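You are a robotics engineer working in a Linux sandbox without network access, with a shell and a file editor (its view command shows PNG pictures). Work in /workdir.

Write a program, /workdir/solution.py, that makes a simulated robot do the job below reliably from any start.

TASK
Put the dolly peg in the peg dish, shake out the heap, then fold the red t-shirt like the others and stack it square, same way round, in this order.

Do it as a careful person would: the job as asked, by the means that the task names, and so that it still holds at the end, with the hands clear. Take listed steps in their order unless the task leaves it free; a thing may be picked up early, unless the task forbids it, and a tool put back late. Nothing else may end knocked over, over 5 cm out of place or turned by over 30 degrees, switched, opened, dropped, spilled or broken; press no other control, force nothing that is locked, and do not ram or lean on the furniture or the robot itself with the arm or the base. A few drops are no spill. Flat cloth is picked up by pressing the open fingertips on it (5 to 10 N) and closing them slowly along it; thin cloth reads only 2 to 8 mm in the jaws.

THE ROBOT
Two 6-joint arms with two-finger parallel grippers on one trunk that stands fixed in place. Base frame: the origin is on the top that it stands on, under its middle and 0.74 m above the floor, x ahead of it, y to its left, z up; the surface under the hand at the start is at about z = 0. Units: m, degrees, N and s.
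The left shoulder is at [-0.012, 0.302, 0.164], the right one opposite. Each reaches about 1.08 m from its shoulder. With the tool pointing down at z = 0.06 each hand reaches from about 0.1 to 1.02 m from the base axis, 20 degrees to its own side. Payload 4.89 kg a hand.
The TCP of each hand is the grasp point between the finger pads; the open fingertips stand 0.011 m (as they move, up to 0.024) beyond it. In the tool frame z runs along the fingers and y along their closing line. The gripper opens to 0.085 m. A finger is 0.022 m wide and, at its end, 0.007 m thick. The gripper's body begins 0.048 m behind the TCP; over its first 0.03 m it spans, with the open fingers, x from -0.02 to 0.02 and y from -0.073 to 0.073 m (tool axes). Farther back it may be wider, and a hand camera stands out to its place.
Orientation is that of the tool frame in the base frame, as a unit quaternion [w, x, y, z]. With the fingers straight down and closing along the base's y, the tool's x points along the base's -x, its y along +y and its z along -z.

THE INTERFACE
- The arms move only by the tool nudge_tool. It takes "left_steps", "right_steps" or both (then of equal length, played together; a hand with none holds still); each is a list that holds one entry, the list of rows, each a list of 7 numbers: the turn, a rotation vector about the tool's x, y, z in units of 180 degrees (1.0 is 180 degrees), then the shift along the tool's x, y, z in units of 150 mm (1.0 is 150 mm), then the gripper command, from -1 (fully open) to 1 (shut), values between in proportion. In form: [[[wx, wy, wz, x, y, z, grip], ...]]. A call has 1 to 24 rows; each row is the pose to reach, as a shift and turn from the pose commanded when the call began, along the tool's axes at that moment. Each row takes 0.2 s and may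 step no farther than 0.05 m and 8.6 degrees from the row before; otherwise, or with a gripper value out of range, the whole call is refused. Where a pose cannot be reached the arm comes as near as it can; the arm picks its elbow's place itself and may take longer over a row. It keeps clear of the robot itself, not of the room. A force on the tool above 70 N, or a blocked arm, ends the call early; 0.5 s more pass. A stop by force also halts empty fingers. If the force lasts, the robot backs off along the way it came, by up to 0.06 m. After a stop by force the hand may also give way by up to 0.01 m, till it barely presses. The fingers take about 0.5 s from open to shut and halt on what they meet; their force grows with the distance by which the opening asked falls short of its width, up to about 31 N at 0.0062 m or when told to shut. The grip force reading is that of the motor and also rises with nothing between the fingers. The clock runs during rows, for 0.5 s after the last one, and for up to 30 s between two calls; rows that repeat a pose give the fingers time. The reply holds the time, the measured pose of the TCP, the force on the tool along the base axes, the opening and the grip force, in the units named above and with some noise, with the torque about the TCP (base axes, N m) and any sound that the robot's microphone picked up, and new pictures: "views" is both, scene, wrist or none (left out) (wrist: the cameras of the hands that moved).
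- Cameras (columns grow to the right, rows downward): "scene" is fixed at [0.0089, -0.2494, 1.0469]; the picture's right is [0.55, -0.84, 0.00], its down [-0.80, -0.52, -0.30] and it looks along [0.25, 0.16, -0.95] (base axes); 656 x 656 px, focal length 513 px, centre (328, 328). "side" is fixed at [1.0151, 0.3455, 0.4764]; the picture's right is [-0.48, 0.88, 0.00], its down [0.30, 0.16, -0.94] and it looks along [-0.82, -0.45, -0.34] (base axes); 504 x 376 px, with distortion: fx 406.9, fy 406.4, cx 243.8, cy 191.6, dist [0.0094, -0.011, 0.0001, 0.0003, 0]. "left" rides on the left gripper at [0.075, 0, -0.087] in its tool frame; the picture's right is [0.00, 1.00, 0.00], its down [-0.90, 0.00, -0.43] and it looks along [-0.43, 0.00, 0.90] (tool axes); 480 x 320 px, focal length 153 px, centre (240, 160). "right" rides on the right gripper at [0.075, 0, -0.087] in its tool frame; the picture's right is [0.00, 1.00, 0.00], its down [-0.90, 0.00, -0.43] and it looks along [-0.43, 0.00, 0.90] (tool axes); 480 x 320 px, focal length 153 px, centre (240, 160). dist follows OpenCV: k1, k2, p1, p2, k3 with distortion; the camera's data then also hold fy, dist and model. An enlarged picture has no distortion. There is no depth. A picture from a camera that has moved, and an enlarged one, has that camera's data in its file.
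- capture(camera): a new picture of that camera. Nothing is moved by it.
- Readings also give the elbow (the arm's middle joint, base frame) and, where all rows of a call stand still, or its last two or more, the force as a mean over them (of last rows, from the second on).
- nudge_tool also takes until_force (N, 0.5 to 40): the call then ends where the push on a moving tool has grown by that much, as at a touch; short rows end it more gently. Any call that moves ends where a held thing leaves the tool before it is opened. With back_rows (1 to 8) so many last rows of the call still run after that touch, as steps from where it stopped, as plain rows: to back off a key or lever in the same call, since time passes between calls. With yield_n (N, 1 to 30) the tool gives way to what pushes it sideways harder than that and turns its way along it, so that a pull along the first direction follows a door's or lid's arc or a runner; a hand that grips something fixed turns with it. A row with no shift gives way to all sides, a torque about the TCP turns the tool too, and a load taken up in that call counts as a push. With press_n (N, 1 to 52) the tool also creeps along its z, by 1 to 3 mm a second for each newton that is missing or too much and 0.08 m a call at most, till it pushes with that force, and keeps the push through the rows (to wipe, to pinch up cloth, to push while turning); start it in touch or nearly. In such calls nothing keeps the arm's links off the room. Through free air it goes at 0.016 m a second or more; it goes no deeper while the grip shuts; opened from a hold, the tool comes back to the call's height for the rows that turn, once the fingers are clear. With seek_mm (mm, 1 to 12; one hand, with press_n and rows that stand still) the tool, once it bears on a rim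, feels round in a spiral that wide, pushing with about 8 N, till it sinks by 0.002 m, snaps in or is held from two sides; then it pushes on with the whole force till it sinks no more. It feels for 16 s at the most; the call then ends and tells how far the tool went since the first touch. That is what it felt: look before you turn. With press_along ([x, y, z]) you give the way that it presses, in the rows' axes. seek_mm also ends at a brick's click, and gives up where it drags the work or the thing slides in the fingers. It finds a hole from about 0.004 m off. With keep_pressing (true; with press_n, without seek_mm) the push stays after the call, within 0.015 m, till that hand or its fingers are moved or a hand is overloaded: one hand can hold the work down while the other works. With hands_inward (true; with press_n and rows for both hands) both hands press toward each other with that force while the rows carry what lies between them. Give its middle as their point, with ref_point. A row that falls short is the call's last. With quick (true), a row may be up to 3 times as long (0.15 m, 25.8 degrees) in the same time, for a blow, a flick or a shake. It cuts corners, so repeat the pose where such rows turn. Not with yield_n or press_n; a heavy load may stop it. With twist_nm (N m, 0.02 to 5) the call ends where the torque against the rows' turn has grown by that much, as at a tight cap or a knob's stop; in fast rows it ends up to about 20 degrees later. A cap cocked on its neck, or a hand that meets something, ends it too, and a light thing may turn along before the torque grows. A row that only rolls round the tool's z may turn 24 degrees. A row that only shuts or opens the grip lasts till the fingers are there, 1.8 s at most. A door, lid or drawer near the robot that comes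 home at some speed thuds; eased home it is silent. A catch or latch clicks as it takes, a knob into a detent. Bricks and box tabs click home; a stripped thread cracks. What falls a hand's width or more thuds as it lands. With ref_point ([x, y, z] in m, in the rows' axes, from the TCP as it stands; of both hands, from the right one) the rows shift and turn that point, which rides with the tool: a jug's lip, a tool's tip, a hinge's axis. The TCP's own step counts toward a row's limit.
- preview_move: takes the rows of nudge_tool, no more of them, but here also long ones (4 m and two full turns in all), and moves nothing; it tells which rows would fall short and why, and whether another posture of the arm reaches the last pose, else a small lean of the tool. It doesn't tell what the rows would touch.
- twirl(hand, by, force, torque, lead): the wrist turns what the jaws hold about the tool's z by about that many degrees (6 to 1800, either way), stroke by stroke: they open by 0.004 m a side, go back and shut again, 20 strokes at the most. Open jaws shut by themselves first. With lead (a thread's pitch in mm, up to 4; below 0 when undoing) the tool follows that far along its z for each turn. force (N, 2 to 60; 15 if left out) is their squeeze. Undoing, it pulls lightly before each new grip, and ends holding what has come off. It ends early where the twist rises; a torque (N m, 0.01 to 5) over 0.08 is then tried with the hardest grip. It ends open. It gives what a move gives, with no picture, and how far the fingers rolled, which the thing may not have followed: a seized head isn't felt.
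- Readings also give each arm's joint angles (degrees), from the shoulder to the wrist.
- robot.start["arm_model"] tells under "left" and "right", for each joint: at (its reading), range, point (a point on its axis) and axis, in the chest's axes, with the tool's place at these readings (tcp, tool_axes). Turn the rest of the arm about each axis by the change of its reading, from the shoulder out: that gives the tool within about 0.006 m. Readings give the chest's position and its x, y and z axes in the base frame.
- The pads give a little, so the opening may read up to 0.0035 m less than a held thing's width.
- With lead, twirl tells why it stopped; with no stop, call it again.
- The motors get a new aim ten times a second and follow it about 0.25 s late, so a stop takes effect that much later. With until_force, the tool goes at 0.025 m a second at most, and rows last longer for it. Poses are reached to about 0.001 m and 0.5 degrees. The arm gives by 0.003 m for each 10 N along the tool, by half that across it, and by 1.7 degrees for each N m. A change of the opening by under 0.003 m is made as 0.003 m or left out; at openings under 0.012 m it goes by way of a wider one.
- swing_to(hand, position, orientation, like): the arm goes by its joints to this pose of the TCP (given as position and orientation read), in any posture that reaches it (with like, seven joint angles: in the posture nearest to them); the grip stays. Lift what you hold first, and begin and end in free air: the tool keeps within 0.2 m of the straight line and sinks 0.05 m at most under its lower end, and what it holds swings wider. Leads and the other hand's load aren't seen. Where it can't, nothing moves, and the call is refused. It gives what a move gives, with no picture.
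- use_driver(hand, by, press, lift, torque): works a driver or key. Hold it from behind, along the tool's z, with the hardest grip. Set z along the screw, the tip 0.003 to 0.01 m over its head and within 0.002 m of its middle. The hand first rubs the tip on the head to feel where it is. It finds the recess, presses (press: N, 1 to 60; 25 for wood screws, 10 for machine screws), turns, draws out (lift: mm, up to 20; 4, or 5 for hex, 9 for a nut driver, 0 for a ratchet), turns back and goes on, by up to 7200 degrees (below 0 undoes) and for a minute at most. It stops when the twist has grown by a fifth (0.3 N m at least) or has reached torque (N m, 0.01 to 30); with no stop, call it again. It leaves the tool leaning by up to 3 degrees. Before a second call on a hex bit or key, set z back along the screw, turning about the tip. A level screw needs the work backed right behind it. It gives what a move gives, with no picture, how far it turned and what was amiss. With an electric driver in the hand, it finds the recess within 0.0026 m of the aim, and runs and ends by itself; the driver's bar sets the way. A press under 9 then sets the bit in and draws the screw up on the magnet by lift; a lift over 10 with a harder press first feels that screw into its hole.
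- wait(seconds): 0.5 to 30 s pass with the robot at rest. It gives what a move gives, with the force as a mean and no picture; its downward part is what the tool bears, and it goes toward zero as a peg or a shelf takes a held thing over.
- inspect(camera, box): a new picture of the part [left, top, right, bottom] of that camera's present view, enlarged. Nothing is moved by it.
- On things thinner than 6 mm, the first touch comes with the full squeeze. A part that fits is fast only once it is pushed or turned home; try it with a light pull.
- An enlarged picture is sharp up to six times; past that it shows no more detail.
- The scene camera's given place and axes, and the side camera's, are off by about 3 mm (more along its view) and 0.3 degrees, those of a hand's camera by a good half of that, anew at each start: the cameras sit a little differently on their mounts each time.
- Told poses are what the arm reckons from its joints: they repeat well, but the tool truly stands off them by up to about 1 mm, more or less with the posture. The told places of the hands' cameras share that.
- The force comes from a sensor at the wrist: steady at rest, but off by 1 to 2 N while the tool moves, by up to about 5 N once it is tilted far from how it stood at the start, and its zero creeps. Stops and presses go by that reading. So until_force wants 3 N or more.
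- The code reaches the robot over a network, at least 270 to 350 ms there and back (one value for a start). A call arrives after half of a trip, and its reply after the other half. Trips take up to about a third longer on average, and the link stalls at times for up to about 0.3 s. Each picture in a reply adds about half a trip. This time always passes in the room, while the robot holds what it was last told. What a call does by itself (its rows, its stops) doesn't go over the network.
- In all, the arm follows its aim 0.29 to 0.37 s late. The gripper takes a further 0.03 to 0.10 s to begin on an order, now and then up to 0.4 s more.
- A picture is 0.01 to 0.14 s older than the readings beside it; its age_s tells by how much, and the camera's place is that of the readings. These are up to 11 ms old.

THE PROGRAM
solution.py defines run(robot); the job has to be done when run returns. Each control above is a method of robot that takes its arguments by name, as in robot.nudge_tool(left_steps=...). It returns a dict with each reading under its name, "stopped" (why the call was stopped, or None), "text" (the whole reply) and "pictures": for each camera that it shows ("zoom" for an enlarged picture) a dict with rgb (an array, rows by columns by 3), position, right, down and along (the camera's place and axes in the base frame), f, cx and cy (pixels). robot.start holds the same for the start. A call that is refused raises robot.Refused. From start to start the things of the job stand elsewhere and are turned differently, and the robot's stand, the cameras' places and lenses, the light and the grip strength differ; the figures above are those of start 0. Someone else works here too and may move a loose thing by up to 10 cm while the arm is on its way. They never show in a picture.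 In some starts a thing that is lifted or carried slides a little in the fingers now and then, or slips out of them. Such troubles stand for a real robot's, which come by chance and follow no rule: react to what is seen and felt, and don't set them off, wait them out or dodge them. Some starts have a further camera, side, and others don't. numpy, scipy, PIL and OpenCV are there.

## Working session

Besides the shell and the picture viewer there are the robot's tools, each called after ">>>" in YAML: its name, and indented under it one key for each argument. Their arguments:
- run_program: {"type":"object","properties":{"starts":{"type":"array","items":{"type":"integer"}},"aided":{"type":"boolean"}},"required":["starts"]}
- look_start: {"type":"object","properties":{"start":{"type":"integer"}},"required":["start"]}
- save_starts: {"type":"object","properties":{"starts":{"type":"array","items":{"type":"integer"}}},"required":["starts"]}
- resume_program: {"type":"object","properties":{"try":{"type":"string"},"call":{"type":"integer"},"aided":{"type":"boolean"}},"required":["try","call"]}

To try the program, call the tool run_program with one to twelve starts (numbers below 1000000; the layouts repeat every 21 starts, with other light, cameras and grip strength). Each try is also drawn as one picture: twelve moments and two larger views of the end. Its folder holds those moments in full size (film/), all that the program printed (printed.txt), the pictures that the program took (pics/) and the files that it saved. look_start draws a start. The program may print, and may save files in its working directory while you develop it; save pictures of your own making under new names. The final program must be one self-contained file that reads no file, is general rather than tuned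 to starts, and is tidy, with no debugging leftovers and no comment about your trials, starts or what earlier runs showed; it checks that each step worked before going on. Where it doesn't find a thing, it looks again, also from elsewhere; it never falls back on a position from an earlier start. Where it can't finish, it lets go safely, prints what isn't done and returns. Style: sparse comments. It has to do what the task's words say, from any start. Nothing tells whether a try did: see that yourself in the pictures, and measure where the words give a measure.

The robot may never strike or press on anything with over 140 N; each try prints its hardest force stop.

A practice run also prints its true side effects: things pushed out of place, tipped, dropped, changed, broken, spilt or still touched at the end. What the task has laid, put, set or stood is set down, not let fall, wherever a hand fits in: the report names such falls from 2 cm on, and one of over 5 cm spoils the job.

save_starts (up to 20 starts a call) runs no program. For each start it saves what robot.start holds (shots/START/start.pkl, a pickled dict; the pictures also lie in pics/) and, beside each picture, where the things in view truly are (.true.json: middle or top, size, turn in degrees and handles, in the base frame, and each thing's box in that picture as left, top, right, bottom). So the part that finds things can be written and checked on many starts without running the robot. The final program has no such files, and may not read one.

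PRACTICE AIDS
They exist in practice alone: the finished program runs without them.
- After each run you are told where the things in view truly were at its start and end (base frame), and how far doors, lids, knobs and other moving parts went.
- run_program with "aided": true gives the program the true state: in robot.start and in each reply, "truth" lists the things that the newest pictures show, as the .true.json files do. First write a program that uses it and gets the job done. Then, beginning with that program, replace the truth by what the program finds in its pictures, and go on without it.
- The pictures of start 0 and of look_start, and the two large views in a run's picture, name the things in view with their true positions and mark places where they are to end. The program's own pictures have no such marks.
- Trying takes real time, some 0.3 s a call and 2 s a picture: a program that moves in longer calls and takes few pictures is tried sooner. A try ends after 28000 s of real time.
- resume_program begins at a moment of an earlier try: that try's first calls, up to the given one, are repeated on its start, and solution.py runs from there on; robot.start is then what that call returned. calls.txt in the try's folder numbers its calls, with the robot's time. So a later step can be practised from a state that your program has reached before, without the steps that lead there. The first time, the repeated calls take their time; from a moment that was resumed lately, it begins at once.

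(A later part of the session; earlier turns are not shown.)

```bash
cd /workdir && cat src/e_room.py src/f_cloth.py
```

```text
# ---------------------------------------------------------------- looking round

class Eyes:
    """Takes pictures, and brings a hand's camera to where it sees a place."""

    def __init__(self, arms):
        self.arms, self.used = arms, []

    def view(self, picture, camera):
        parts = [some(self.arms.body(h), slice(0, 7 if h == camera else None)) for h in HANDS]
        capsules = [capsule for a, b, radii in parts for capsule in zip(a[0], b[0], radii + 0.006)]
        return View(picture, capsules + list(zip(*Arm.MAST)))

    def take(self, name, camera, **arguments):
        pictures = self.arms.call(name, camera=camera, **arguments)["pictures"]
        for h in HANDS:
            self.arms.sent[h][:3] = self.arms.place(h)
        return self.view(next(iter(pictures.values())), camera)

    def wide(self, camera):
        if camera in HANDS:
            return self.take("inspect", camera, box=[0, 0, 480, 185])
        return self.take("capture", camera)

    def zoom(self, hand, centre, radius, z=0.0):
        ring = at_height(centre + radius * towards(np.arange(0, 360, 20)), z)
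        local = self.arms.turn(hand).inv().apply(ring - self.arms.place(hand)) - CAMERA
        rays = local @ np.array([[0, 1, 0], [-0.903, 0, -0.43], [-0.43, 0, 0.903]]).T
        pixels = (240, 160) + 153 * rays[:, :2] / np.maximum(rays[:, 2:], 0.02)
        box = [*np.clip(pixels.min(0), 0, (440, 280)), *np.clip(pixels.max(0), 40, (480, 320))]
        return self.take("inspect", hand, box=[int(v) for v in box])

    def stations(self, hand, centre, radius, z, bias):
        """Poses from which the hand's camera sees a circle, and their costs."""
        arm, height = self.arms.arm[hand], max(2.05 * radius, 0.24)
        out = unit(centre - arm.base[:2])
        spin, back, aside = (v.ravel() for v in np.meshgrid([0, 45, -45, 90, -90, 140, -140], [-0.2, 0, 0.15, 0.3, 0.45], [0, -0.2, 0.2]))
        slant = back[:, None] * out + aside[:, None] * across(out)
        yaw = arm.yaw_near(centre, heading(out)) + spin
        poses = pose(centre, 0, yaw, self.arms.sent[hand][6], unit(slant) * np.degrees(np.arctan(norm(slant)))[:, None] - bias * towards(yaw))
        poses[:, :3] = at_height(centre - slant * height, z + height) - tool_turn(poses).apply(CAMERA)
        poses = arm.leaned(poses)
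        axes = tool_turn(poses).as_matrix()
        camera = poses[:, :3] + axes @ CAMERA
        ring = at_height(centre + np.vstack([size * radius * towards(np.arange(0, 360, 30)) for size in (0.5, 0.95)]), z)
        x, y, depth = np.moveaxis((ring - camera[:, None]) @ axes, -1, 0)
        seen = (x < 0.38 * depth) & (-x < np.tan(np.radians(27 + bias)) * depth) & (np.abs(y) < 1.3 * depth)
        a, b, radii = some(arm.capsules(poses), slice(0, 7))
        seen &= (segment_gaps(camera[:, None, None], ring[:, None], a[:, None], b[:, None]) > radii).all(-1)
        travel = 12 * norm(poses[:, :3] - self.arms.sent[hand][:3]) + 0.04 * np.abs(yaw - self.arms.sent[hand][3])
        stale = sum(60 * (norm(camera - old) < 0.3 * height) for old in self.used)
        cost = 250 * (1 - seen.mean(1)) + 45 * norm(camera[:, :2] - centre) / height + travel + stale
        return poses, cost + arm.strain(poses, self.arms.ground)

    def aim(self, centre, radius, z=0.0, hands=HANDS, bias=6, again=False):
        """Returns the hand that now looks at the circle; again asks for a new place."""
        centre = np.asarray(centre, float)
        self.used = self.used[-3:] if again else []
        options = {h: self.stations(h, centre, radius, z, bias) for h in hands}
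        hand = min(options, key=lambda h: options[h][1].min())
        goal = options[hand][0][options[hand][1].argmin()]
        self.used.append(goal[:3] + tool_turn(goal)[0].apply(CAMERA))
        ring = at_height(centre + 0.8 * radius * towards(np.arange(0, 360, 45)), z)
        self.arms.fly({hand: goal}, sight=(ring, self.used[-1] + 0 * ring, np.zeros(len(ring))), rest=1)
        return hand

    def look(self, centre, radius, z=0.0, **options):
        self.hand = self.aim(centre, radius, z, **options)
        return self.zoom(self.hand, centre, radius, z)


class Room:
    """The table top as a raster: where it ends and what stands on it."""
    CORNER, CELL, SHAPE = np.array([-0.3, -1.05]), 0.005, (300, 420)

    def __init__(self, views, bases):
        self.cells = self.CORNER + self.CELL * lattice(*map(np.arange, self.SHAPE))
        x, y = np.moveaxis(self.cells, -1, 0)
        known = (x > 0.1) & (x < 0.55) & (np.abs(y) < 0.5)
        bare, covered, vivid, red = np.zeros((4, *self.SHAPE))
        for view in views:
            steep = norm(self.cells - view.position[:2]) < 1.6 * view.position[2]
            seen = steep & (view.sample(view.open, self.cells) > 0.99)
            cloth = seen & (view.sample(view.red(), self.cells) > 0.5)
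            red += cloth
            seen &= ~cloth
            if (seen & known).sum() > 800:
                tint, light = view.sample(cv2.blur(view.tint(), (3, 3)), self.cells), view.sample(view.g, self.cells)
                tint -= np.median(tint[seen & known], 0)
                lit = light > np.median(light[seen & known]) - 0.8
                plain = lit & (np.abs(tint[..., 0] - tint[..., 1]) < 0.29) & (np.abs(tint.sum(-1)) < 0.16)
                bare += seen & plain
                covered += seen & ~plain
                vivid += seen & lit & (tint[..., 1] < -0.6) & (tint.sum(-1) < -0.3)
                known = bare > covered
        vivid = ndimage.binary_opening(vivid > bare, iterations=5)
        votes = np.where(ndimage.binary_dilation(vivid, iterations=6), 0.3, np.sign(bare - covered) - 0.03)
        votes[[0, -1]] = votes[:, [0, -1]] = -0.03
        frame, size = self.rectangle(votes)
        self.edge = -frame.beyond(self.cells, size)
        red = ndimage.binary_opening((red > 0) & (self.edge > 0), iterations=4)
        self.heap, self.stack = self.largest(red), self.largest(vivid & (self.edge > 0))
        self.fixed = (covered > bare) & (self.edge > 0.025) & ~ndimage.binary_dilation(red, iterations=8)
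        self.fixed = ndimage.binary_opening(self.fixed, iterations=2)
        for base in bases:
            self.fixed |= norm(self.cells - base[:2]) < 0.1
        self.fixed |= norm(self.cells) < 0.065
        self.things = {}
        self.note()

    def largest(self, mask):
        labels = ndimage.label(mask)[0]
        return self.cells[labels == np.bincount(labels[mask]).argmax()].mean(0) if mask.any() else None

    def rectangle(self, votes):
        """Frame and size of the rectangle that holds the most votes."""
        axis, best = np.arange(-1.2, 1.2, 0.008), (-np.inf,)
        for angle in np.arange(-45, 45, 1.0):
            frame = Frame((0.35, 0), angle)
            turned = self.lookup(votes, frame.world(lattice(axis, axis)))
            spans = [slice(125, 175)] * 2
            for k in (0, 1) * 3:
                total = np.cumsum((turned.T if k else turned)[:, spans[1 - k]].sum(1))
                end = np.argmax(total - np.minimum.accumulate(total))
                spans[k] = slice(total[:end + 1].argmin() + 1, end + 1)
            if turned[tuple(spans)].sum() > best[0]:
                ends = axis[[[span.start, span.stop - 1] for span in spans]]
                best = turned[tuple(spans)].sum(), Frame(frame.world(ends.mean(1)), angle), np.ptp(ends, axis=1) + 0.008
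        return best[1:]

    def offset(self, view, feature):
        """A feature of the picture, taken from that of the bare table; 0 where the robot is in the way."""
        cells = self.cells[::2, ::2]
        bare = (self.inside(cells) > 0.02) & (self.clear(cells) > 0.01) & (view.sample(view.open, cells) > 0.99)
        return (feature - np.median(view.sample(feature, cells)[bare] if bare.any() else feature)) * view.open

    def note(self, **things):
        """Things are given as (frame, size, height)."""
        self.things.update(things)
        taken = self.fixed.copy()
        self.heights = 0.012 * self.fixed
        for frame, size, height in self.things.values():
            taken |= frame.beyond(self.cells, size) < 0
            self.heights = np.maximum(self.heights, height * (frame.beyond(self.cells, size) < 0.01))
        self.gaps = self.CELL * (ndimage.distance_transform_edt(~taken) - ndimage.distance_transform_edt(taken))

    def lookup(self, raster, points):
        index = np.clip(np.round((points - self.CORNER) / self.CELL).astype(int), 0, np.array(self.SHAPE) - 1)
        return raster[index[..., 0], index[..., 1]]

    def inside(self, points):
        return self.lookup(self.edge, points)

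    def clear(self, points):
        return self.lookup(self.gaps, points)

    def height(self, points):
        return self.lookup(self.heights, points)


# ---------------------------------------------------------------- the things

PEG, DISH = (0.095, 0.014), (0.125, 0.066)
DISH_TOP, PILE_TOP, PILE_RIM = 0.03, 0.048, 0.005


def find_pile(view, near):
    """Frame (heading to the collar), size and colour of the top shirt of the pile."""
    colour = np.median(view.sample(view.tint(), near + lattice(*[np.linspace(-0.04, 0.04, 9)] * 2), PILE_TOP), (0, 1))
    alike = view.like(colour)
    for outline in view.outlines(alike, PILE_TOP - 0.006)[:1]:
        middle, angle, length, width = outline.box()
        ends = [view.neckline(Frame(middle + towards(a) * (length / 2 - 0.014), a), PILE_TOP, alike)[0] for a in (angle, angle + 180)]
        log('   pile', middle.round(3), round(angle), np.round([length, width, outline.area / length / width, *ends], 3))  #DBG
        if (outline.area > 0.8 * length * width and 0.15 < width < length < 0.28 and view.whole(outline, PILE_TOP)
                and max(ends) > min(ends) + 0.022):
            return Frame(middle, angle + 180 * np.argmax(ends)), np.array([length, width]) + 2 * PILE_RIM, colour
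    return None


def find_small(view, room, name, centre=(0.3, 0), radius=0.7, z=0.014, least=0.17):
    """The frame of the dish, by its pale rim, or of the peg, by its wood."""
    pile, size, _ = room.things["pile"]
    feature, shape, rim, z = (view.r, DISH, 0.005, DISH_TOP) if name == "dish" else (view.r - view.b, PEG, None, z)
    feature = room.offset(view, feature) * ~ndimage.binary_dilation(view.red(), iterations=3)
    score, frame = view.find_box(feature, shape, z, centre, radius, 0.001 if radius < 0.15 else 0.003,
                                 lambda p: (room.inside(p) > 0.01) & (pile.beyond(p, size) > 0.025), rim)
    log('   %s score %.2f' % (name, score), frame.origin.round(3), frame.angle)  #DBG
    return frame if score > least else None
# ---------------------------------------------------------------- handling cloth

JAWS, PRESS = 0.035, 7


class Dropped(Exception):
    """A pinch missed, the cloth slipped, or a move with it was cut short."""


class Sites:
    """Finds where on the table the cloth can be laid and worked on."""

    def __init__(self, arms, room):
        self.arms, self.room = arms, room
        cells = room.cells[::4, ::4]
        self.bases, self.efforts = np.array([arms.arm[h].base[:2] for h in HANDS]), {}
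        for hand, high in itertools.product(HANDS, (False, True)):
            xy, arm, costs = cells.reshape(-1, 2), arms.arm[hand], []
            for spin in (-90, 90):
                wanted = pose(xy, 0.45 * high, arm.yaw_near(xy, heading(xy - arm.base[:2])) + spin)
                taken = arm.leaned(wanted)
                costs.append(norm(taken[:, 4:6]) ** 2 / (90 if high else 25) + np.minimum(arm.strain(taken, arms.ground), 400))
            robot = np.minimum(norm(xy[:, None] - self.bases).min(1), norm(xy) + 0.1)
            cramped = (20 * lack(robot, 0.4)) ** 2 + (8 * lack(0.7, norm(xy - arm.base[:2]))) ** 2
            self.efforts[hand, high] = (np.min(costs, 0) + cramped).reshape(cells.shape[:2])

    def effort(self, hand, xy, high=False):
        index = np.moveaxis((xy - Room.CORNER) / (4 * Room.CELL), -1, 0)
        return ndimage.map_coordinates(self.efforts[hand, high], index, order=1, mode="nearest")

    def crossing(self, left, right, high):
        """How much the arms are in each other's way with their fingertips at these points."""
        bodies = []
        for hand, xy in zip(HANDS, (left, right)):
            wanted = pose(xy, 0.45 * high, heading(left - right), 0, -12 * SIDE[hand] * unit(left - right))
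            bodies.append(some(self.arms.body(hand, self.arms.arm[hand].leaned(wanted)), slice(0, 10)))
        return 15 * (lack(least_gap(*bodies), 0.05) / 0.05) ** 2

    def pair_cost(self, left, right):
        left, right = np.atleast_2d(left, right)
        return (self.effort("left", left) + self.effort("right", right) + self.crossing(left, right, False))[0]

    def winding(self, first, second):
        """The cost, for the wrists, of bringing the hands from one pair of points (left, right) to another."""
        turns = [Hold.uncrossed(heading(pair[0] - pair[1])) - heading(pair - self.bases) for pair in map(np.array, (first, second))]
        return (0.02 * lack(115, np.abs(turns[1] - turns[0])) ** 2).sum()

    def find(self, footprint, pairs=(), shared=(), carries=(), hands=HANDS):
        """Cost and frame of the best site at each heading. Pairs are (left point, right point, high); shared pairs may be
        taken either way round, or one by one; carries are (point, high) for one of the given hands."""
        room = self.room
        middle, cells = footprint.mean(0), room.cells[::4, ::4].reshape(-1, 2)
        cells = cells[(room.inside(cells) > 0.1) & (room.clear(cells) > 0.1) & (cells[:, 0] > 0.25)]
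        ring = spaced(footprint, 0.03)
        body = np.vstack([ring, (ring[::2] + middle) / 2])

        def costs(origins, axes, exact):
            def both(left, right, high=False):
                left, right = origins + left @ axes, origins + right @ axes
                return self.effort("left", left, high) + self.effort("right", right, high) + (exact and self.crossing(left, right, high))
            points = origins[:, None] + body @ axes
            clear, inside = room.clear(points).min(1), room.inside(points).min(1)
            cost = 1500 * lack(clear, 0.025) + 400 * lack(clear, 0.07) + 1200 * lack(inside, 0.01) + 250 * lack(inside, 0.05)
            cost += sum(both(*pair) for pair in pairs)
            for pair in shared:
                singly = sum(np.minimum(*[self.effort(h, origins + point @ axes) for h in HANDS]) for point in pair)
                cost += np.minimum.reduce([both(*pair), both(*pair[::-1]), singly + 50])
            return cost + np.min([sum(self.effort(h, origins + p @ axes, high) for p, high in carries) + 0 * cost for h in hands], 0)

        found = []
        for angle in np.arange(0, 360, 7.5):
            axes = Frame((0, 0), angle).axes
            origins = cells - middle @ axes
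            cost = costs(origins, axes, False)
            best = np.argsort(cost)[:60:3]
            origins = origins[best]
            cost = costs(origins, axes, True) if cost.min() < 400 else cost[best]
            found.append((cost.min(), Frame(origins[cost.argmin()], angle)))
        return found


class Hold:
    """Poses of two hands on one cloth, from the point between them and the heading of the line from right to left."""

    def __init__(self, picks, tilt=0):
        self.picks, self.tilt = picks, tilt
        span = picks["left"][:2] - picks["right"][:2]
        self.middle, self.width, self.line = picks["right"][:2] + span / 2, norm(span), self.uncrossed(heading(span))

    @staticmethod
    def uncrossed(line):
        return 90 + wrap(line - 90)

    def at(self, middle, z, line, lean=(0, 0)):
        way = towards(line)
        return {h: pose(middle + SIDE[h] * way * self.width / 2, z, self.picks[h][3] + line - self.line, 0,
                        lean - SIDE[h] * way * self.tilt) for h in HANDS}


def abreast(along, width, order):
    """Two points side by side in a frame, the left hand's first; with order +1 it is the left one."""
    return np.array([(along, order * width / 2), (along, -order * width / 2)])


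def together(stops):
    return {h: np.array([stop[h] for stop in stops]) for h in stops[0]}


class Hands:
    """Pinches, carries, shakes and lays cloth."""

    def __init__(self, arms, room):
        self.arms, self.room = arms, room

    def yaws(self, hand, point, out):
        """Both yaws at which the jaws close along a direction."""
        return [self.arms.arm[hand].yaw_near(point, heading(out) + spin) for spin in (-90, 90)]

    def cost(self, stops):
        """How hard a run of poses for one hand or both is to follow."""
        twists = [abs(p[3] - self.arms.arm[h].solve(p)["swing"][0]) for stop in stops for h, p in stop.items()]
        cost = sum(0.03 * abs(p[3] - self.arms.sent[h][3]) for h, p in stops[0].items()) + 0.6 * lack(120, max(twists))
        if len(stops[0]) == 2:
            return cost + sum(self.arms.choices(stop)[1].min() for stop in stops)
        return cost + sum(self.arms.leanings(*item)[1].min() for stop in stops for item in stop.items())

    def cheapest(self, options, extras=0):
        costs = np.add([self.cost(stops) for stops in options], extras)
        log('   costs', np.round(costs))  #DBG
        return options[np.argmin(costs)]

    def touch(self, ways, clear, step=0.004):
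        """Follows the ways, and over their last stretch feels along the fingers for what lies there."""
        ends = {}
        for h, way in ways.items():
            x, y, z = tool_turn(way[-1]).as_matrix()[0].T
            way[-1, :3] += z / z[2] * (way[-1, 6] / 2 * abs(y[2]) + 0.011 * abs(x[2]))
            ends[h] = way[-1:].copy()
            way[-1, :3] += z / z[2] * clear
        if not self.arms.run(ways):
            return False
        if clear:
            self.arms.run(ends, step, until_force=4)
        return True

    def pinch(self, picks, clear=0.0, busy=()):
        arms = self.arms
        if min(self.room.clear(p[:2]) for p in picks.values()) < 0.04:
            clear = max(clear, 0.02)
        if not (arms.fly({h: changed(p, z=p[2] + 0.1) for h, p in picks.items()}, [*picks.values(), *busy])
                and self.touch(arms.eased({h: [changed(p, z=p[2] + 0.004)] for h, p in picks.items()}), clear)):
            raise Dropped
        closing = {h: changed([arms.sent[h]] * 10, opening=arms.sent[h][6] * np.r_[[1] * 5, 0.8, 0.6, 0.4, 0, 0]) for h in picks}
        for rows in closing.values():
            # Leaning jaws sink as they shut, so that the lower finger stays on the table.
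            _, y, z = tool_turn(rows[0]).as_matrix()[0].T
            rows[:, :3] -= np.outer((rows[0, 6] - rows[:, 6]) / 2 * abs(y[2]), z / z[2])
        if not arms.play(closing, press_n=PRESS):
            arms.run({h: [changed(arms.sent[h], z=arms.sent[h][2] + 0.002, opening=0)] for h in picks}, rest=2)
        log('   pinched', {h: (self.arms.place(h).round(3).tolist(), self.arms.sent[h][3:6].round().tolist(), self.arms.opening(h), self.arms.now[h + '_wrist_force'][2]) for h in picks})  #DBG
        self.check(picks)

    def check(self, hands, least=0.0006):
        if not all(least < self.arms.opening(h) < 0.03 for h in hands):
            raise Dropped

    def carry(self, stops, step=0.048, rest=0):
        if not self.arms.go(together(stops), step, rest):
            raise Dropped
        self.check(stops[0])

    def shake(self, hands, times=2):
        rows = {h: [changed(self.arms.sent[h], z=self.arms.sent[h][2] - dip) for dip in (0.11, 0.11, 0, 0) * times] for h in hands}
        if not self.arms.play(rows, quick=True):
            raise Dropped
        self.check(hands)

    def stretch(self, most):
        """Draws the hands apart until the cloth is taut; returns the width at which it hangs easy."""
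        sent = self.arms.sent
        span = sent["left"][:2] - sent["right"][:2]
        more = max(most - norm(span), 0.002) * unit(span) / 2
        self.arms.run({h: [changed(sent[h], sent[h][:2] + SIDE[h] * more)] for h in HANDS}, 0.01, until_force=3)
        self.check(HANDS)
        return norm(sent["left"][:2] - sent["right"][:2]) - 0.012

    def release(self, aways, rise=0.002, opening=0.024, draw=0.03):
        """Opens a little, and draws the fingers off the edge before they go up."""
        ways = {}
        for h, away in aways.items():
            here = changed(self.arms.sent[h], opening=opening)
            ways[h] = [here, here, changed(here, here[:2] + draw * away, here[2] + rise),
                       changed(here, here[:2] + (draw + 0.01) * away, here[2] + 0.09)]
        self.arms.go(ways, 0.03)

    def share_out(self, grips):
        """Cost, and first and last poses, of the best way to give the hands grips, each (point, way out, path)."""
        options = []
        for hands in itertools.permutations(HANDS, len(grips)):
            for yaws in itertools.product(*[self.yaws(h, *grip[:2]) for h, grip in zip(hands, grips)]):
                options.append([{h: pose(grip[0], 0, yaw, JAWS) for h, grip, yaw in zip(hands, grips, yaws)},
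                                {h: pose(grip[2][-1], grip[2][-1, 2], yaw) for h, grip, yaw in zip(hands, grips, yaws)}])
        return min(((self.cost(stops), stops[0]) for stops in options), key=first)

    def lead(self, grips, away):
        """Pinches points of the edge and leads them along their paths."""
        picks = self.share_out(grips)[1]
        ways = {h: pose(path, path[:, 2], pick[3]) for (h, pick), (_, _, path) in zip(picks.items(), grips)}
        self.pinch(picks, 0, list(ways.values()))
        self.carry([dict(zip(ways, stop)) for stop in zip(*ways.values())], 0.03, rest=1)
        self.release(dict.fromkeys(picks, away))

    def let_go(self):
        """Lowers whatever the hands still hold, over free table if it hangs, and opens them."""
        arms = self.arms
        holding = [h for h in HANDS if arms.sent[h][6] < 0.012 and arms.opening(h) > 0.0006]
        if holding:
            spot = np.mean([arms.sent[h][:2] for h in holding], 0)
            cells = self.room.cells[::4, ::4].reshape(-1, 2)
            free = np.minimum.reduce([self.room.inside(cells), self.room.clear(cells), 0.2 + 0 * cells[:, 0]])
            shift = (cells[np.argmax(free - 0.15 * norm(cells - spot))] - spot) * (arms.sent[holding[0]][2] > 0.1)
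            if len(holding) == 1 and shift.any():
                arms.fly({holding[0]: arms.sent[holding[0]]}, [changed(arms.sent[holding[0]], spot + shift)])
            over = {h: changed(arms.sent[h], arms.sent[h][:2] + shift) for h in holding}
            down = {h: changed(p, z=min(p[2], self.room.height(p[:2]) + 0.045), lean=(0, 0)) for h, p in over.items()}
            arms.go(together([over, down]))
        opened = {h: changed(arms.sent[h], opening=max(arms.sent[h][6], JAWS)) for h in HANDS}
        arms.run(together([opened, opened, {h: changed(p, z=max(p[2], 0.18)) for h, p in opened.items()}]))
```

```bash
cd /workdir && sed -n 1,330p src/g_job.py
```

```text
# ---------------------------------------------------------------- the job

LOOKOUTS = np.array([(0.45, 0.25), (0.42, -0.25), (0.25, 0.0), (0.65, 0.0), (0.6, 0.5), (0.45, -0.55)])
LATE, TOO_LATE = 2200, 3000
LOPSIDED = (0.006, 3)  # shift (m) and turn of a package as it settles, since one side is folded over the other
LATE, TOO_LATE = 1150, 1500  #DBG


class Job:
    def __init__(self, robot):
        self.robot, self.arms = robot, Arms(robot)
        self.eyes, self.matcher, self.rng = Eyes(self.arms), Matcher(), np.random.default_rng(0)
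        self.hands = None

    # ------------------------------------------------------------ finding things

    def survey(self):
        given = self.robot.start["pictures"]
        views = [self.eyes.view(given["scene"], "scene")]
        views += [self.eyes.view({**given[h], "rgb": given[h]["rgb"][:185]}, h) for h in HANDS if h in given]
        for count, spot in enumerate(LOOKOUTS):
            views += [self.eyes.wide(self.eyes.aim(spot, 0.26)), self.eyes.wide("scene")]
            self.room = Room(views, [arm.base for arm in self.arms.arm.values()])
            if count and self.room.heap is not None and self.room.stack is not None:
                break
        else:
            raise GiveUp("the heap or the pile was not found")
        self.arms.ground, self.hands = self.room.height, Hands(self.arms, self.room)
        self.centre, self.radius = self.room.heap, 0.18
        self.measure_pile(self.room.stack)

    def measure_pile(self, near):
        for attempt in range(6):
            found = find_pile(self.eyes.look(near, 0.18 + 0.015 * attempt, PILE_TOP, again=attempt > 0), near)
            if found:
                self.pile, self.pile_size, self.pile_colour = found
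                self.room.note(pile=(self.pile, self.pile_size + 0.018, PILE_TOP))
                return
        raise GiveUp("the pile could not be made out")

    def search(self, name, hands=HANDS, near=None):
        frame = find_small(self.eyes.wide("scene"), self.room, name) or near
        for spot in [self.pile.world((0.2, 0)), *LOOKOUTS]:
            if frame:
                break
            view = self.eyes.look(spot, 0.22, hands=hands, bias=0)
            frame = find_small(view, self.room, name) or find_small(self.eyes.wide("scene"), self.room, name)
        if not frame:
            raise GiveUp(f"the {name} was not found")
        return frame

    def find_dish(self, near=None, hands=HANDS):
        for attempt in range(5):
            near = self.search("dish", hands).origin if near is None else near
            self.view = self.eyes.look(near, 0.11, DISH_TOP, hands=hands, bias=-3, again=attempt > 1)
            dish = find_small(self.view, self.room, "dish", near, 0.145)
            if dish and norm(dish.origin - near) < 0.04:
                self.room.note(dish=(dish, DISH, DISH_TOP))
                return dish
            near = dish and dish.origin
        raise GiveUp("the dish could not be made out")

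    # ------------------------------------------------------------ the peg

    def peg_plan(self, peg, dish, hands):
        """Hand and pose to take the peg so that it can be set level in the dish."""
        spots = peg.world([(along, 0) for along in (0, -0.008, 0.008, -0.018, 0.018, -0.028, 0.028)])
        fingers = spots[:, None] + lattice((-0.012, 0.012), (-0.025, 0.025)).reshape(-1, 2) @ peg.axes
        spot = spots[np.argmax(np.minimum(dish.beyond(fingers, DISH).min(1), 0.002))] if not self.in_dish(peg, dish, 0.04) else spots[0]
        options = []
        for hand in hands:
            arm = self.arms.arm[hand]
            for yaw in self.hands.yaws(hand, spot, peg.axes[1]):
                leans = lattice(np.arange(-40, 41, 5), np.arange(-20, 21, 5)).reshape(-1, 2)
                picks = pose(spot, 0.008, yaw, 0.034, leans @ Frame((0, 0), yaw).axes)
                cost = np.abs(leans) @ (0.5, 1.5) + sum(arm.strain(changed(picks, z=z), self.room.height) for z in (0.008, 0.12))
                cost += self.peg_places(hand, picks, peg, dish)[1].min(0) + 0.02 * abs(yaw - self.arms.sent[hand][3])
                options.append((cost.min(), hand, picks[cost.argmin()]))
        log('   peg plan', [(round(o[0]), o[1], o[2][3:6].round().tolist()) for o in options])  #DBG
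        return min(options, key=first)[1:]

    def peg_places(self, hand, picks, peg, dish):
        arm, picks, places = self.arms.arm[hand], np.atleast_2d(picks), []
        for yaw in self.hands.yaws(hand, dish.origin, dish.axes[1]):
            turn = Frame(dish.origin, yaw - picks[0, 3])
            places.append(pose(turn.world(picks[:, :2] - peg.origin), 0.014, yaw, 0, picks[:, 4:6] @ turn.axes))
        return np.array(places), np.array([arm.strain(p, self.room.height) + 0.02 * np.abs(p[:, 3] - picks[:, 3]) for p in places])

    @staticmethod
    def in_dish(peg, dish, slack=0.008):
        return dish.beyond(peg.world([(PEG[0] / 2, 0), (-PEG[0] / 2, 0)]), DISH).max() < slack - 0.008

    def take_peg(self, peg, dish):
        """Returns the hand, its pose and the peg's frame at the grasp, or None."""
        arms, hands = self.arms, HANDS
        for attempt in range(4):
            hand, pick = self.peg_plan(peg, dish, hands)
            above = pick.copy()
            above[:3] -= 0.14 * tool_turn(pick)[0].apply(UP)
            arms.fly({hand: above}, [pick, changed(pick, dish.origin)], rest=1)
            seen = find_small(self.eyes.zoom(hand, peg.origin, 0.1, 0.014), self.room, "peg", peg.origin, 0.14)
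            if attempt == 3 or seen and norm(seen.origin - peg.origin) < 0.025 and abs(wrap(seen.angle - peg.angle, 180)) < 15:
                seen = seen or peg
                hand, pick = self.peg_plan(seen, dish, [hand])
                if abs(pick[3] - arms.sent[hand][3]) > 30:
                    arms.fly({hand: changed(pick, z=0.12)})
                if self.hands.touch({hand: np.array([changed(pick, z=0.07), changed(pick, z=-0.004)])}, 0.026, 0.002):
                    pick = changed(arms.sent[hand], z=arms.sent[hand][2] + 0.002)
                    arms.run({hand: [pick, changed(pick, opening=0), changed(pick, z=0.07, opening=0)]})
                    log('   peg grasp', pick.round(3), arms.opening(hand))  #DBG
                    if 0.007 < arms.opening(hand) < 0.024:
                        return hand, pick, seen
                    arms.run({hand: [changed(pick, z=pick[2] + 0.003, opening=0)]})
                self.hands.let_go()
                return None
            peg = seen or self.search("peg")
        return None

    def set_peg(self, hand, pick, peg, dish):
        arms, shifts = self.arms, [0, 0.012, -0.012, 0.022, -0.022]
        for shift in shifts:
            dish = self.find_dish(dish.origin, [hand])
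            if arms.opening(hand) < 0.007:
                break
            places, costs = self.peg_places(hand, pick, peg, dish)
            place = places[costs.argmin(), 0]
            place[:2] += shift * towards(place[3])
            arms.fly({hand: changed(place, z=0.11)})
            self.hands.touch({hand: np.array([changed(place, z=0.06), changed(place, z=0)])}, 0.044, 0.002)
            down = arms.sent[hand].copy()
            log('   peg down', down.round(3), arms.opening(hand))  #DBG
            if down[2] < 0.027 or shift == shifts[-1]:
                down[6] = 0.025
                arms.run({hand: [down, down, changed(down, z=0.06)]}, 0.025)
                break
            arms.run({hand: [changed(down, z=0.08)]})
        self.hands.let_go()

    def put_peg_away(self):
        dish = None
        for attempt in range(7):
            dish = self.find_dish(dish and dish.origin)
            peg = find_small(self.view, self.room, "peg", dish.origin, 0.145, 0.02, 0.12)
            if peg and self.in_dish(peg, dish):
                return
            grasp = attempt < 6 and self.take_peg(self.search("peg", near=peg), dish)
            if grasp:
                self.set_peg(*grasp, dish)
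        raise GiveUp("the peg could not be set in the dish")

    # ------------------------------------------------------------ seeing the shirt

    def red_patch(self, view, z):
        patches = [o for o in view.outlines(view.red(), z) if o.area > 0.004 and self.room.inside(o.centre) > -0.08]
        return patches[0] if patches else None

    def see(self, z=0.005):
        """Looks for the shirt where it was left, then farther afield, and returns its outline."""
        outline, spots = None, iter(LOOKOUTS)
        for attempt in range(8):
            view = self.eyes.look(self.centre, self.radius, z, again=attempt > 0)
            found = self.red_patch(view, z)
            if found:
                self.view, outline = view, found
                if view.whole(found, z) or attempt > 2:
                    break
            wider = self.red_patch(self.eyes.wide(self.eyes.hand), z) or self.red_patch(self.eyes.wide("scene"), z)
            centre, radius = cv2.minEnclosingCircle(wider.polygon) if wider else (next(spots, self.centre), 0.3)
            self.centre, self.radius = np.array(centre), min(radius + 0.04, 0.32)
        if outline is None:
            raise GiveUp("the red t-shirt was not found")
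        self.centre = outline.centre
        log('see', round(self.arms.now['time_s']), np.round(np.hstack(outline.box()), 3), round(outline.area, 3), truth(self.arms))  #DBG
        return outline

    def faces_up(self, shirt):
        nape = Frame(shirt.world(NAPE), shirt.angle)
        view = self.eyes.zoom(self.eyes.hand, nape.world((-0.035, 0)), 0.1)
        score = view.neckline(nape, 0.004, view.red())[0]
        log('   neckline %.3f' % score)  #DBG
        return score > 0.055

    # ------------------------------------------------------------ shaking out

    def surface(self, point):
        return float(self.room.height(point)) if self.room.clear(point) < 0 else 0.0

    def plan_sites(self):
        """For each way to lay the shirt and each order of the hands (+1: left hand on the left), the sites at all headings."""
        sites = self.sites = Sites(self.arms, self.room)
        self.handed, self.places = self.handedness(), {}
        streak = np.array([(0.02, 0.04), (-0.35, 0.12), (-0.56, 0.07), (-0.56, -0.07), (-0.35, -0.12), (0.02, -0.04)])
        wedge = np.array([(0.02, 0.25), (-0.32, 0.13), (-0.32, -0.13), (0.02, -0.25)])
        back = mark("shoulder", 0)
        for order in (1, -1):
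            for hand in HANDS:
                self.places[hand, order] = sites.find(streak, [(*np.array([(0, 0), (-0.5, 0)])[::order], False)], hands=[hand],
                                                      carries=[(np.zeros(2), False), (np.array([-0.54, 0]), True)])

            def laid(width, depth):
                return [(*abreast(0, width, order), False), (*abreast(-depth - 0.04, width, order), True)]
            aslant = [(*np.array([(-0.25, -0.05 * side), (-0.08, 0.14 * side)])[::-order * side], False) for side in (1, -1)]
            self.places["ends", order] = sites.find(wedge, laid(0.48, 0.3) + aslant)
            self.places["hem", order] = sites.find(PATTERN * (-1, 1), laid(0.285, 0.434) + [(*abreast(-0.394, 0.256, order), False)])
            sides = [[mark(name, side) - back for name in ("tip", "hem")] for side in (1, -1)]
            footprint = np.vstack([PATTERN, (-0.03, -0.159), (-0.03, 0.159)]) - back
            for then in (1, -1):
                halving = [(*abreast(along, 0.14, then), False) for along in (0.015, -0.385)]
                lifting = [(*abreast(-0.345, 0.25, then), False)] * 2
                self.places["shoulder", order, then] = sites.find(footprint, laid(0.29, 0.394) + halving + lifting, sides)

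    def site(self, kind, order, pair, then=None, last=False):
        """Cost and frame of the best site to which the hands can turn from a pair of points, and if last, on to the pile."""
        def cost(found):
            extra = 0 if pair is None else self.sites.winding(pair, found[1].world(abreast(0, 0.25, order)))
            if last:
                extra += self.sites.winding(found[1].world(abreast(0, 0.16, then)), self.pile.world(abreast(0, 0.16, -then)))
            return found[0] + extra, found[1]
        return min(map(cost, self.places[(kind, order, then) if then else (kind, order)]), key=first)

    def trail(self, point, closing, orders=(1, -1), shakes=1):
        """Lifts the shirt by one point, shakes it and draws it out along the table."""
        options, extras = [], []
        for hand in HANDS:
            cost, site = min((self.site(hand, order, None) for order in orders), key=first)
            arm = self.arms.arm[hand]
            for yaw in self.hands.yaws(hand, point, closing):
                spots = np.vstack([(point + self.centre) / 2, site.world([(-0.54, 0), (-0.53, 0), (-0.03, 0), (0, 0)])])
                spin = np.clip(yaw - heading(point - arm.base[:2]), -90, 90)
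                stops = pose(spots, [0.3, 0.59, 0.5, 0.04, 0.012], heading(spots - arm.base[:2]) + spin)
                options.append([{hand: p} for p in (pose(point, self.surface(point), yaw, JAWS), *stops)])
                extras.append(cost)
        pick, *stops = self.hands.cheapest(options, extras)
        hand, = pick
        end, way = stops[-1][hand][:2], unit(stops[-1][hand][:2] - stops[1][hand][:2])
        log('trail', hand, point.round(3), stops[1][hand][:2].round(2), end.round(2))  #DBG
        self.hands.pinch(pick, 0.03, [stop[hand] for stop in stops])
        self.centre, self.radius = end - 0.24 * way, 0.28
        self.hands.carry([stops[0], {hand: changed(stops[0][hand], z=0.59)}, stops[1]])
        self.hands.shake([hand], shakes)
        self.hands.carry(stops[2:])
        self.hands.release({hand: way}, 0.01)
        return way

    def lay(self, grips, site, order, depth, width, shake=False):
        """Lifts the shirt by two points and lays it down again, drawn along the site's axis to its origin."""
        line = Hold.uncrossed(site.angle + 90 * order)
        options = []
        for yaws in itertools.product(*[self.hands.yaws(h, *grip) for h, grip in zip(HANDS, grips)]):
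            hold = Hold({h: pose(grip[0], self.surface(grip[0]), yaw, JAWS) for h, grip, yaw in zip(HANDS, grips, yaws)})
            hold.width = width
            options.append([hold.picks, hold.at(site.world((-depth, 0)), depth, line), hold.at(site.origin, 0.013, line)])
        hold = Hold(self.hands.cheapest(options)[0])
        top, start = depth + 0.08 + 0.04 * shake, site.world((-depth - 0.04, 0))
        log('lay', hold.middle.round(2), round(hold.line), round(hold.width, 3), '->', site.origin.round(2), site.angle, order, round(line))  #DBG
        self.hands.pinch(hold.picks, 0.02 * shake)
        over = (hold.middle + self.centre) / 2
        self.centre, self.radius = site.world((0.02 - depth / 2, 0)), 0.3
        self.hands.carry([hold.at(hold.middle, 0.04, hold.line), hold.at(over, top - 0.12, hold.line), hold.at(over, top, hold.line),
                          hold.at(start, top, line)], rest=3 * (not shake))
        if hold.width < width - 0.015:
            hold.width = self.hands.stretch(min(width + 0.01, hold.width + 0.06))
            log('   stretched', round(hold.width, 3))  #DBG
            self.hands.carry([hold.at(start, top, line)])
        if shake:
            self.hands.shake(HANDS)
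        hold.width += 0.01 * (not shake)
        stops = [hold.at(site.world((-short, 0)), z, line) for short, z in (
            (depth + 0.04, depth + 0.02), (depth + 0.028, depth - 0.04), (0.18, 0.15), (0.09, 0.075), (0.035, 0.03), (0, 0.013))]
        self.hands.carry(stops, rest=1)
        self.hands.release(dict.fromkeys(HANDS, site.axes[0]))

    def shares(self, grips):
        """Both ways to share two grips between the hands: cost, grips (left, right), their points, and +1 if as given."""
        for kept in (1, -1):
            pair = np.array([point for point, _ in grips[::kept]])
            yield self.sites.pair_cost(*pair), grips[::kept], pair, kept

    def lay_anyhow(self, grips, kind, depth, width):
        plans = []
        for (cost, share, pair, _), order in itertools.product(self.shares(grips), (1, -1)):
            hopeful = kind == "shoulder" and order == self.handed
            more, site = self.site(kind, order, pair, order if kind == "shoulder" else None, hopeful)
            plans.append((cost + more - 15 * hopeful, share, site, order))
        log(kind, [round(p[0]) for p in plans])  #DBG
        self.lay(*min(plans, key=first)[1:], depth, width, shake=kind == "ends")

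    @staticmethod
    def tip(outline, way):
        point = outline.farthest(way)
        out = outline.outward(point)
        return point - 0.016 * out, across(out)

    @staticmethod
    def grip(outline, lie, name, side, misses=0, beyond=0.0):
        """Where to pinch the edge by a corner of the hem, or at or beyond a shoulder, and the way out there."""
        if name == "hem":
            corner = mark(name, side)
            out, aside = (unit(lie.world(corner) - lie.world(corner - step)) for step in ((-0.01, 0), (0, 0.01 * side)))
            return outline.farthest(out + aside, lie.world(corner), 0.05) - (0.009 + 0.008 * misses) * out - 0.018 * aside, out
        point = outline.nearest(lie.world(mark(name, side) + beyond * unit(mark("tip", side) - mark(name, side))))
        out = outline.outward(point)
        return point - (0.007 + 0.008 * misses) * out, out

    def free(self, outline, lie, name, side):
        """Whether a point of the pattern shows at the outline with no far-off layer under or over it."""
        spot = mark(name, side)
        alone = lie.cover(spot) > 0.02 or abs(spot @ lie.normal - lie.offset) < 0.04
        return alone and abs(outline.depth(lie.world(spot))) < 0.035

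    def corner(self, outline):
        """A jutting point of the outline that is easy to reach, with some chance in the choice; on the pile, the middle."""
        ring = outline.ring[::4]
        if outline.depth(self.pile.origin) > 0.03:
            return self.pile.origin, self.pile.axes[1]
        if self.room.clear(ring).max() < 0.03:
            return outline.centre, self.pile.axes[1]
        sharp = norm(ring - (np.roll(ring, 4, 0) + np.roll(ring, -4, 0)) / 2)
        score = 3 * sharp + norm(ring - outline.centre) + self.rng.uniform(0, 0.06, len(ring))
        score -= 0.004 * np.minimum(*[self.sites.effort(h, ring) for h in HANDS])
        score -= 6 * (lack(self.room.clear(ring), 0.05) + lack(self.room.inside(ring), 0.015))
        convex = cv2.convexHull(ring.astype(np.float32), returnPoints=False)[:, 0]
        point = ring[convex[score[convex].argmax()]]
        out = outline.outward(point)
        return point - 0.016 * out, across(out)

    def stacking_stops(self, hold, handed, along=0.07, aside=0.0):
        """Poses that lay a folded shirt on the pile, fold first, when it is held so far from its middle."""
        aim = Frame(self.pile.world((0, -LOPSIDED[0])), self.pile.angle - LOPSIDED[1])
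        line, hang = Hold.uncrossed(aim.angle - 90 * handed), along + self.pile_size[0] / 2
```

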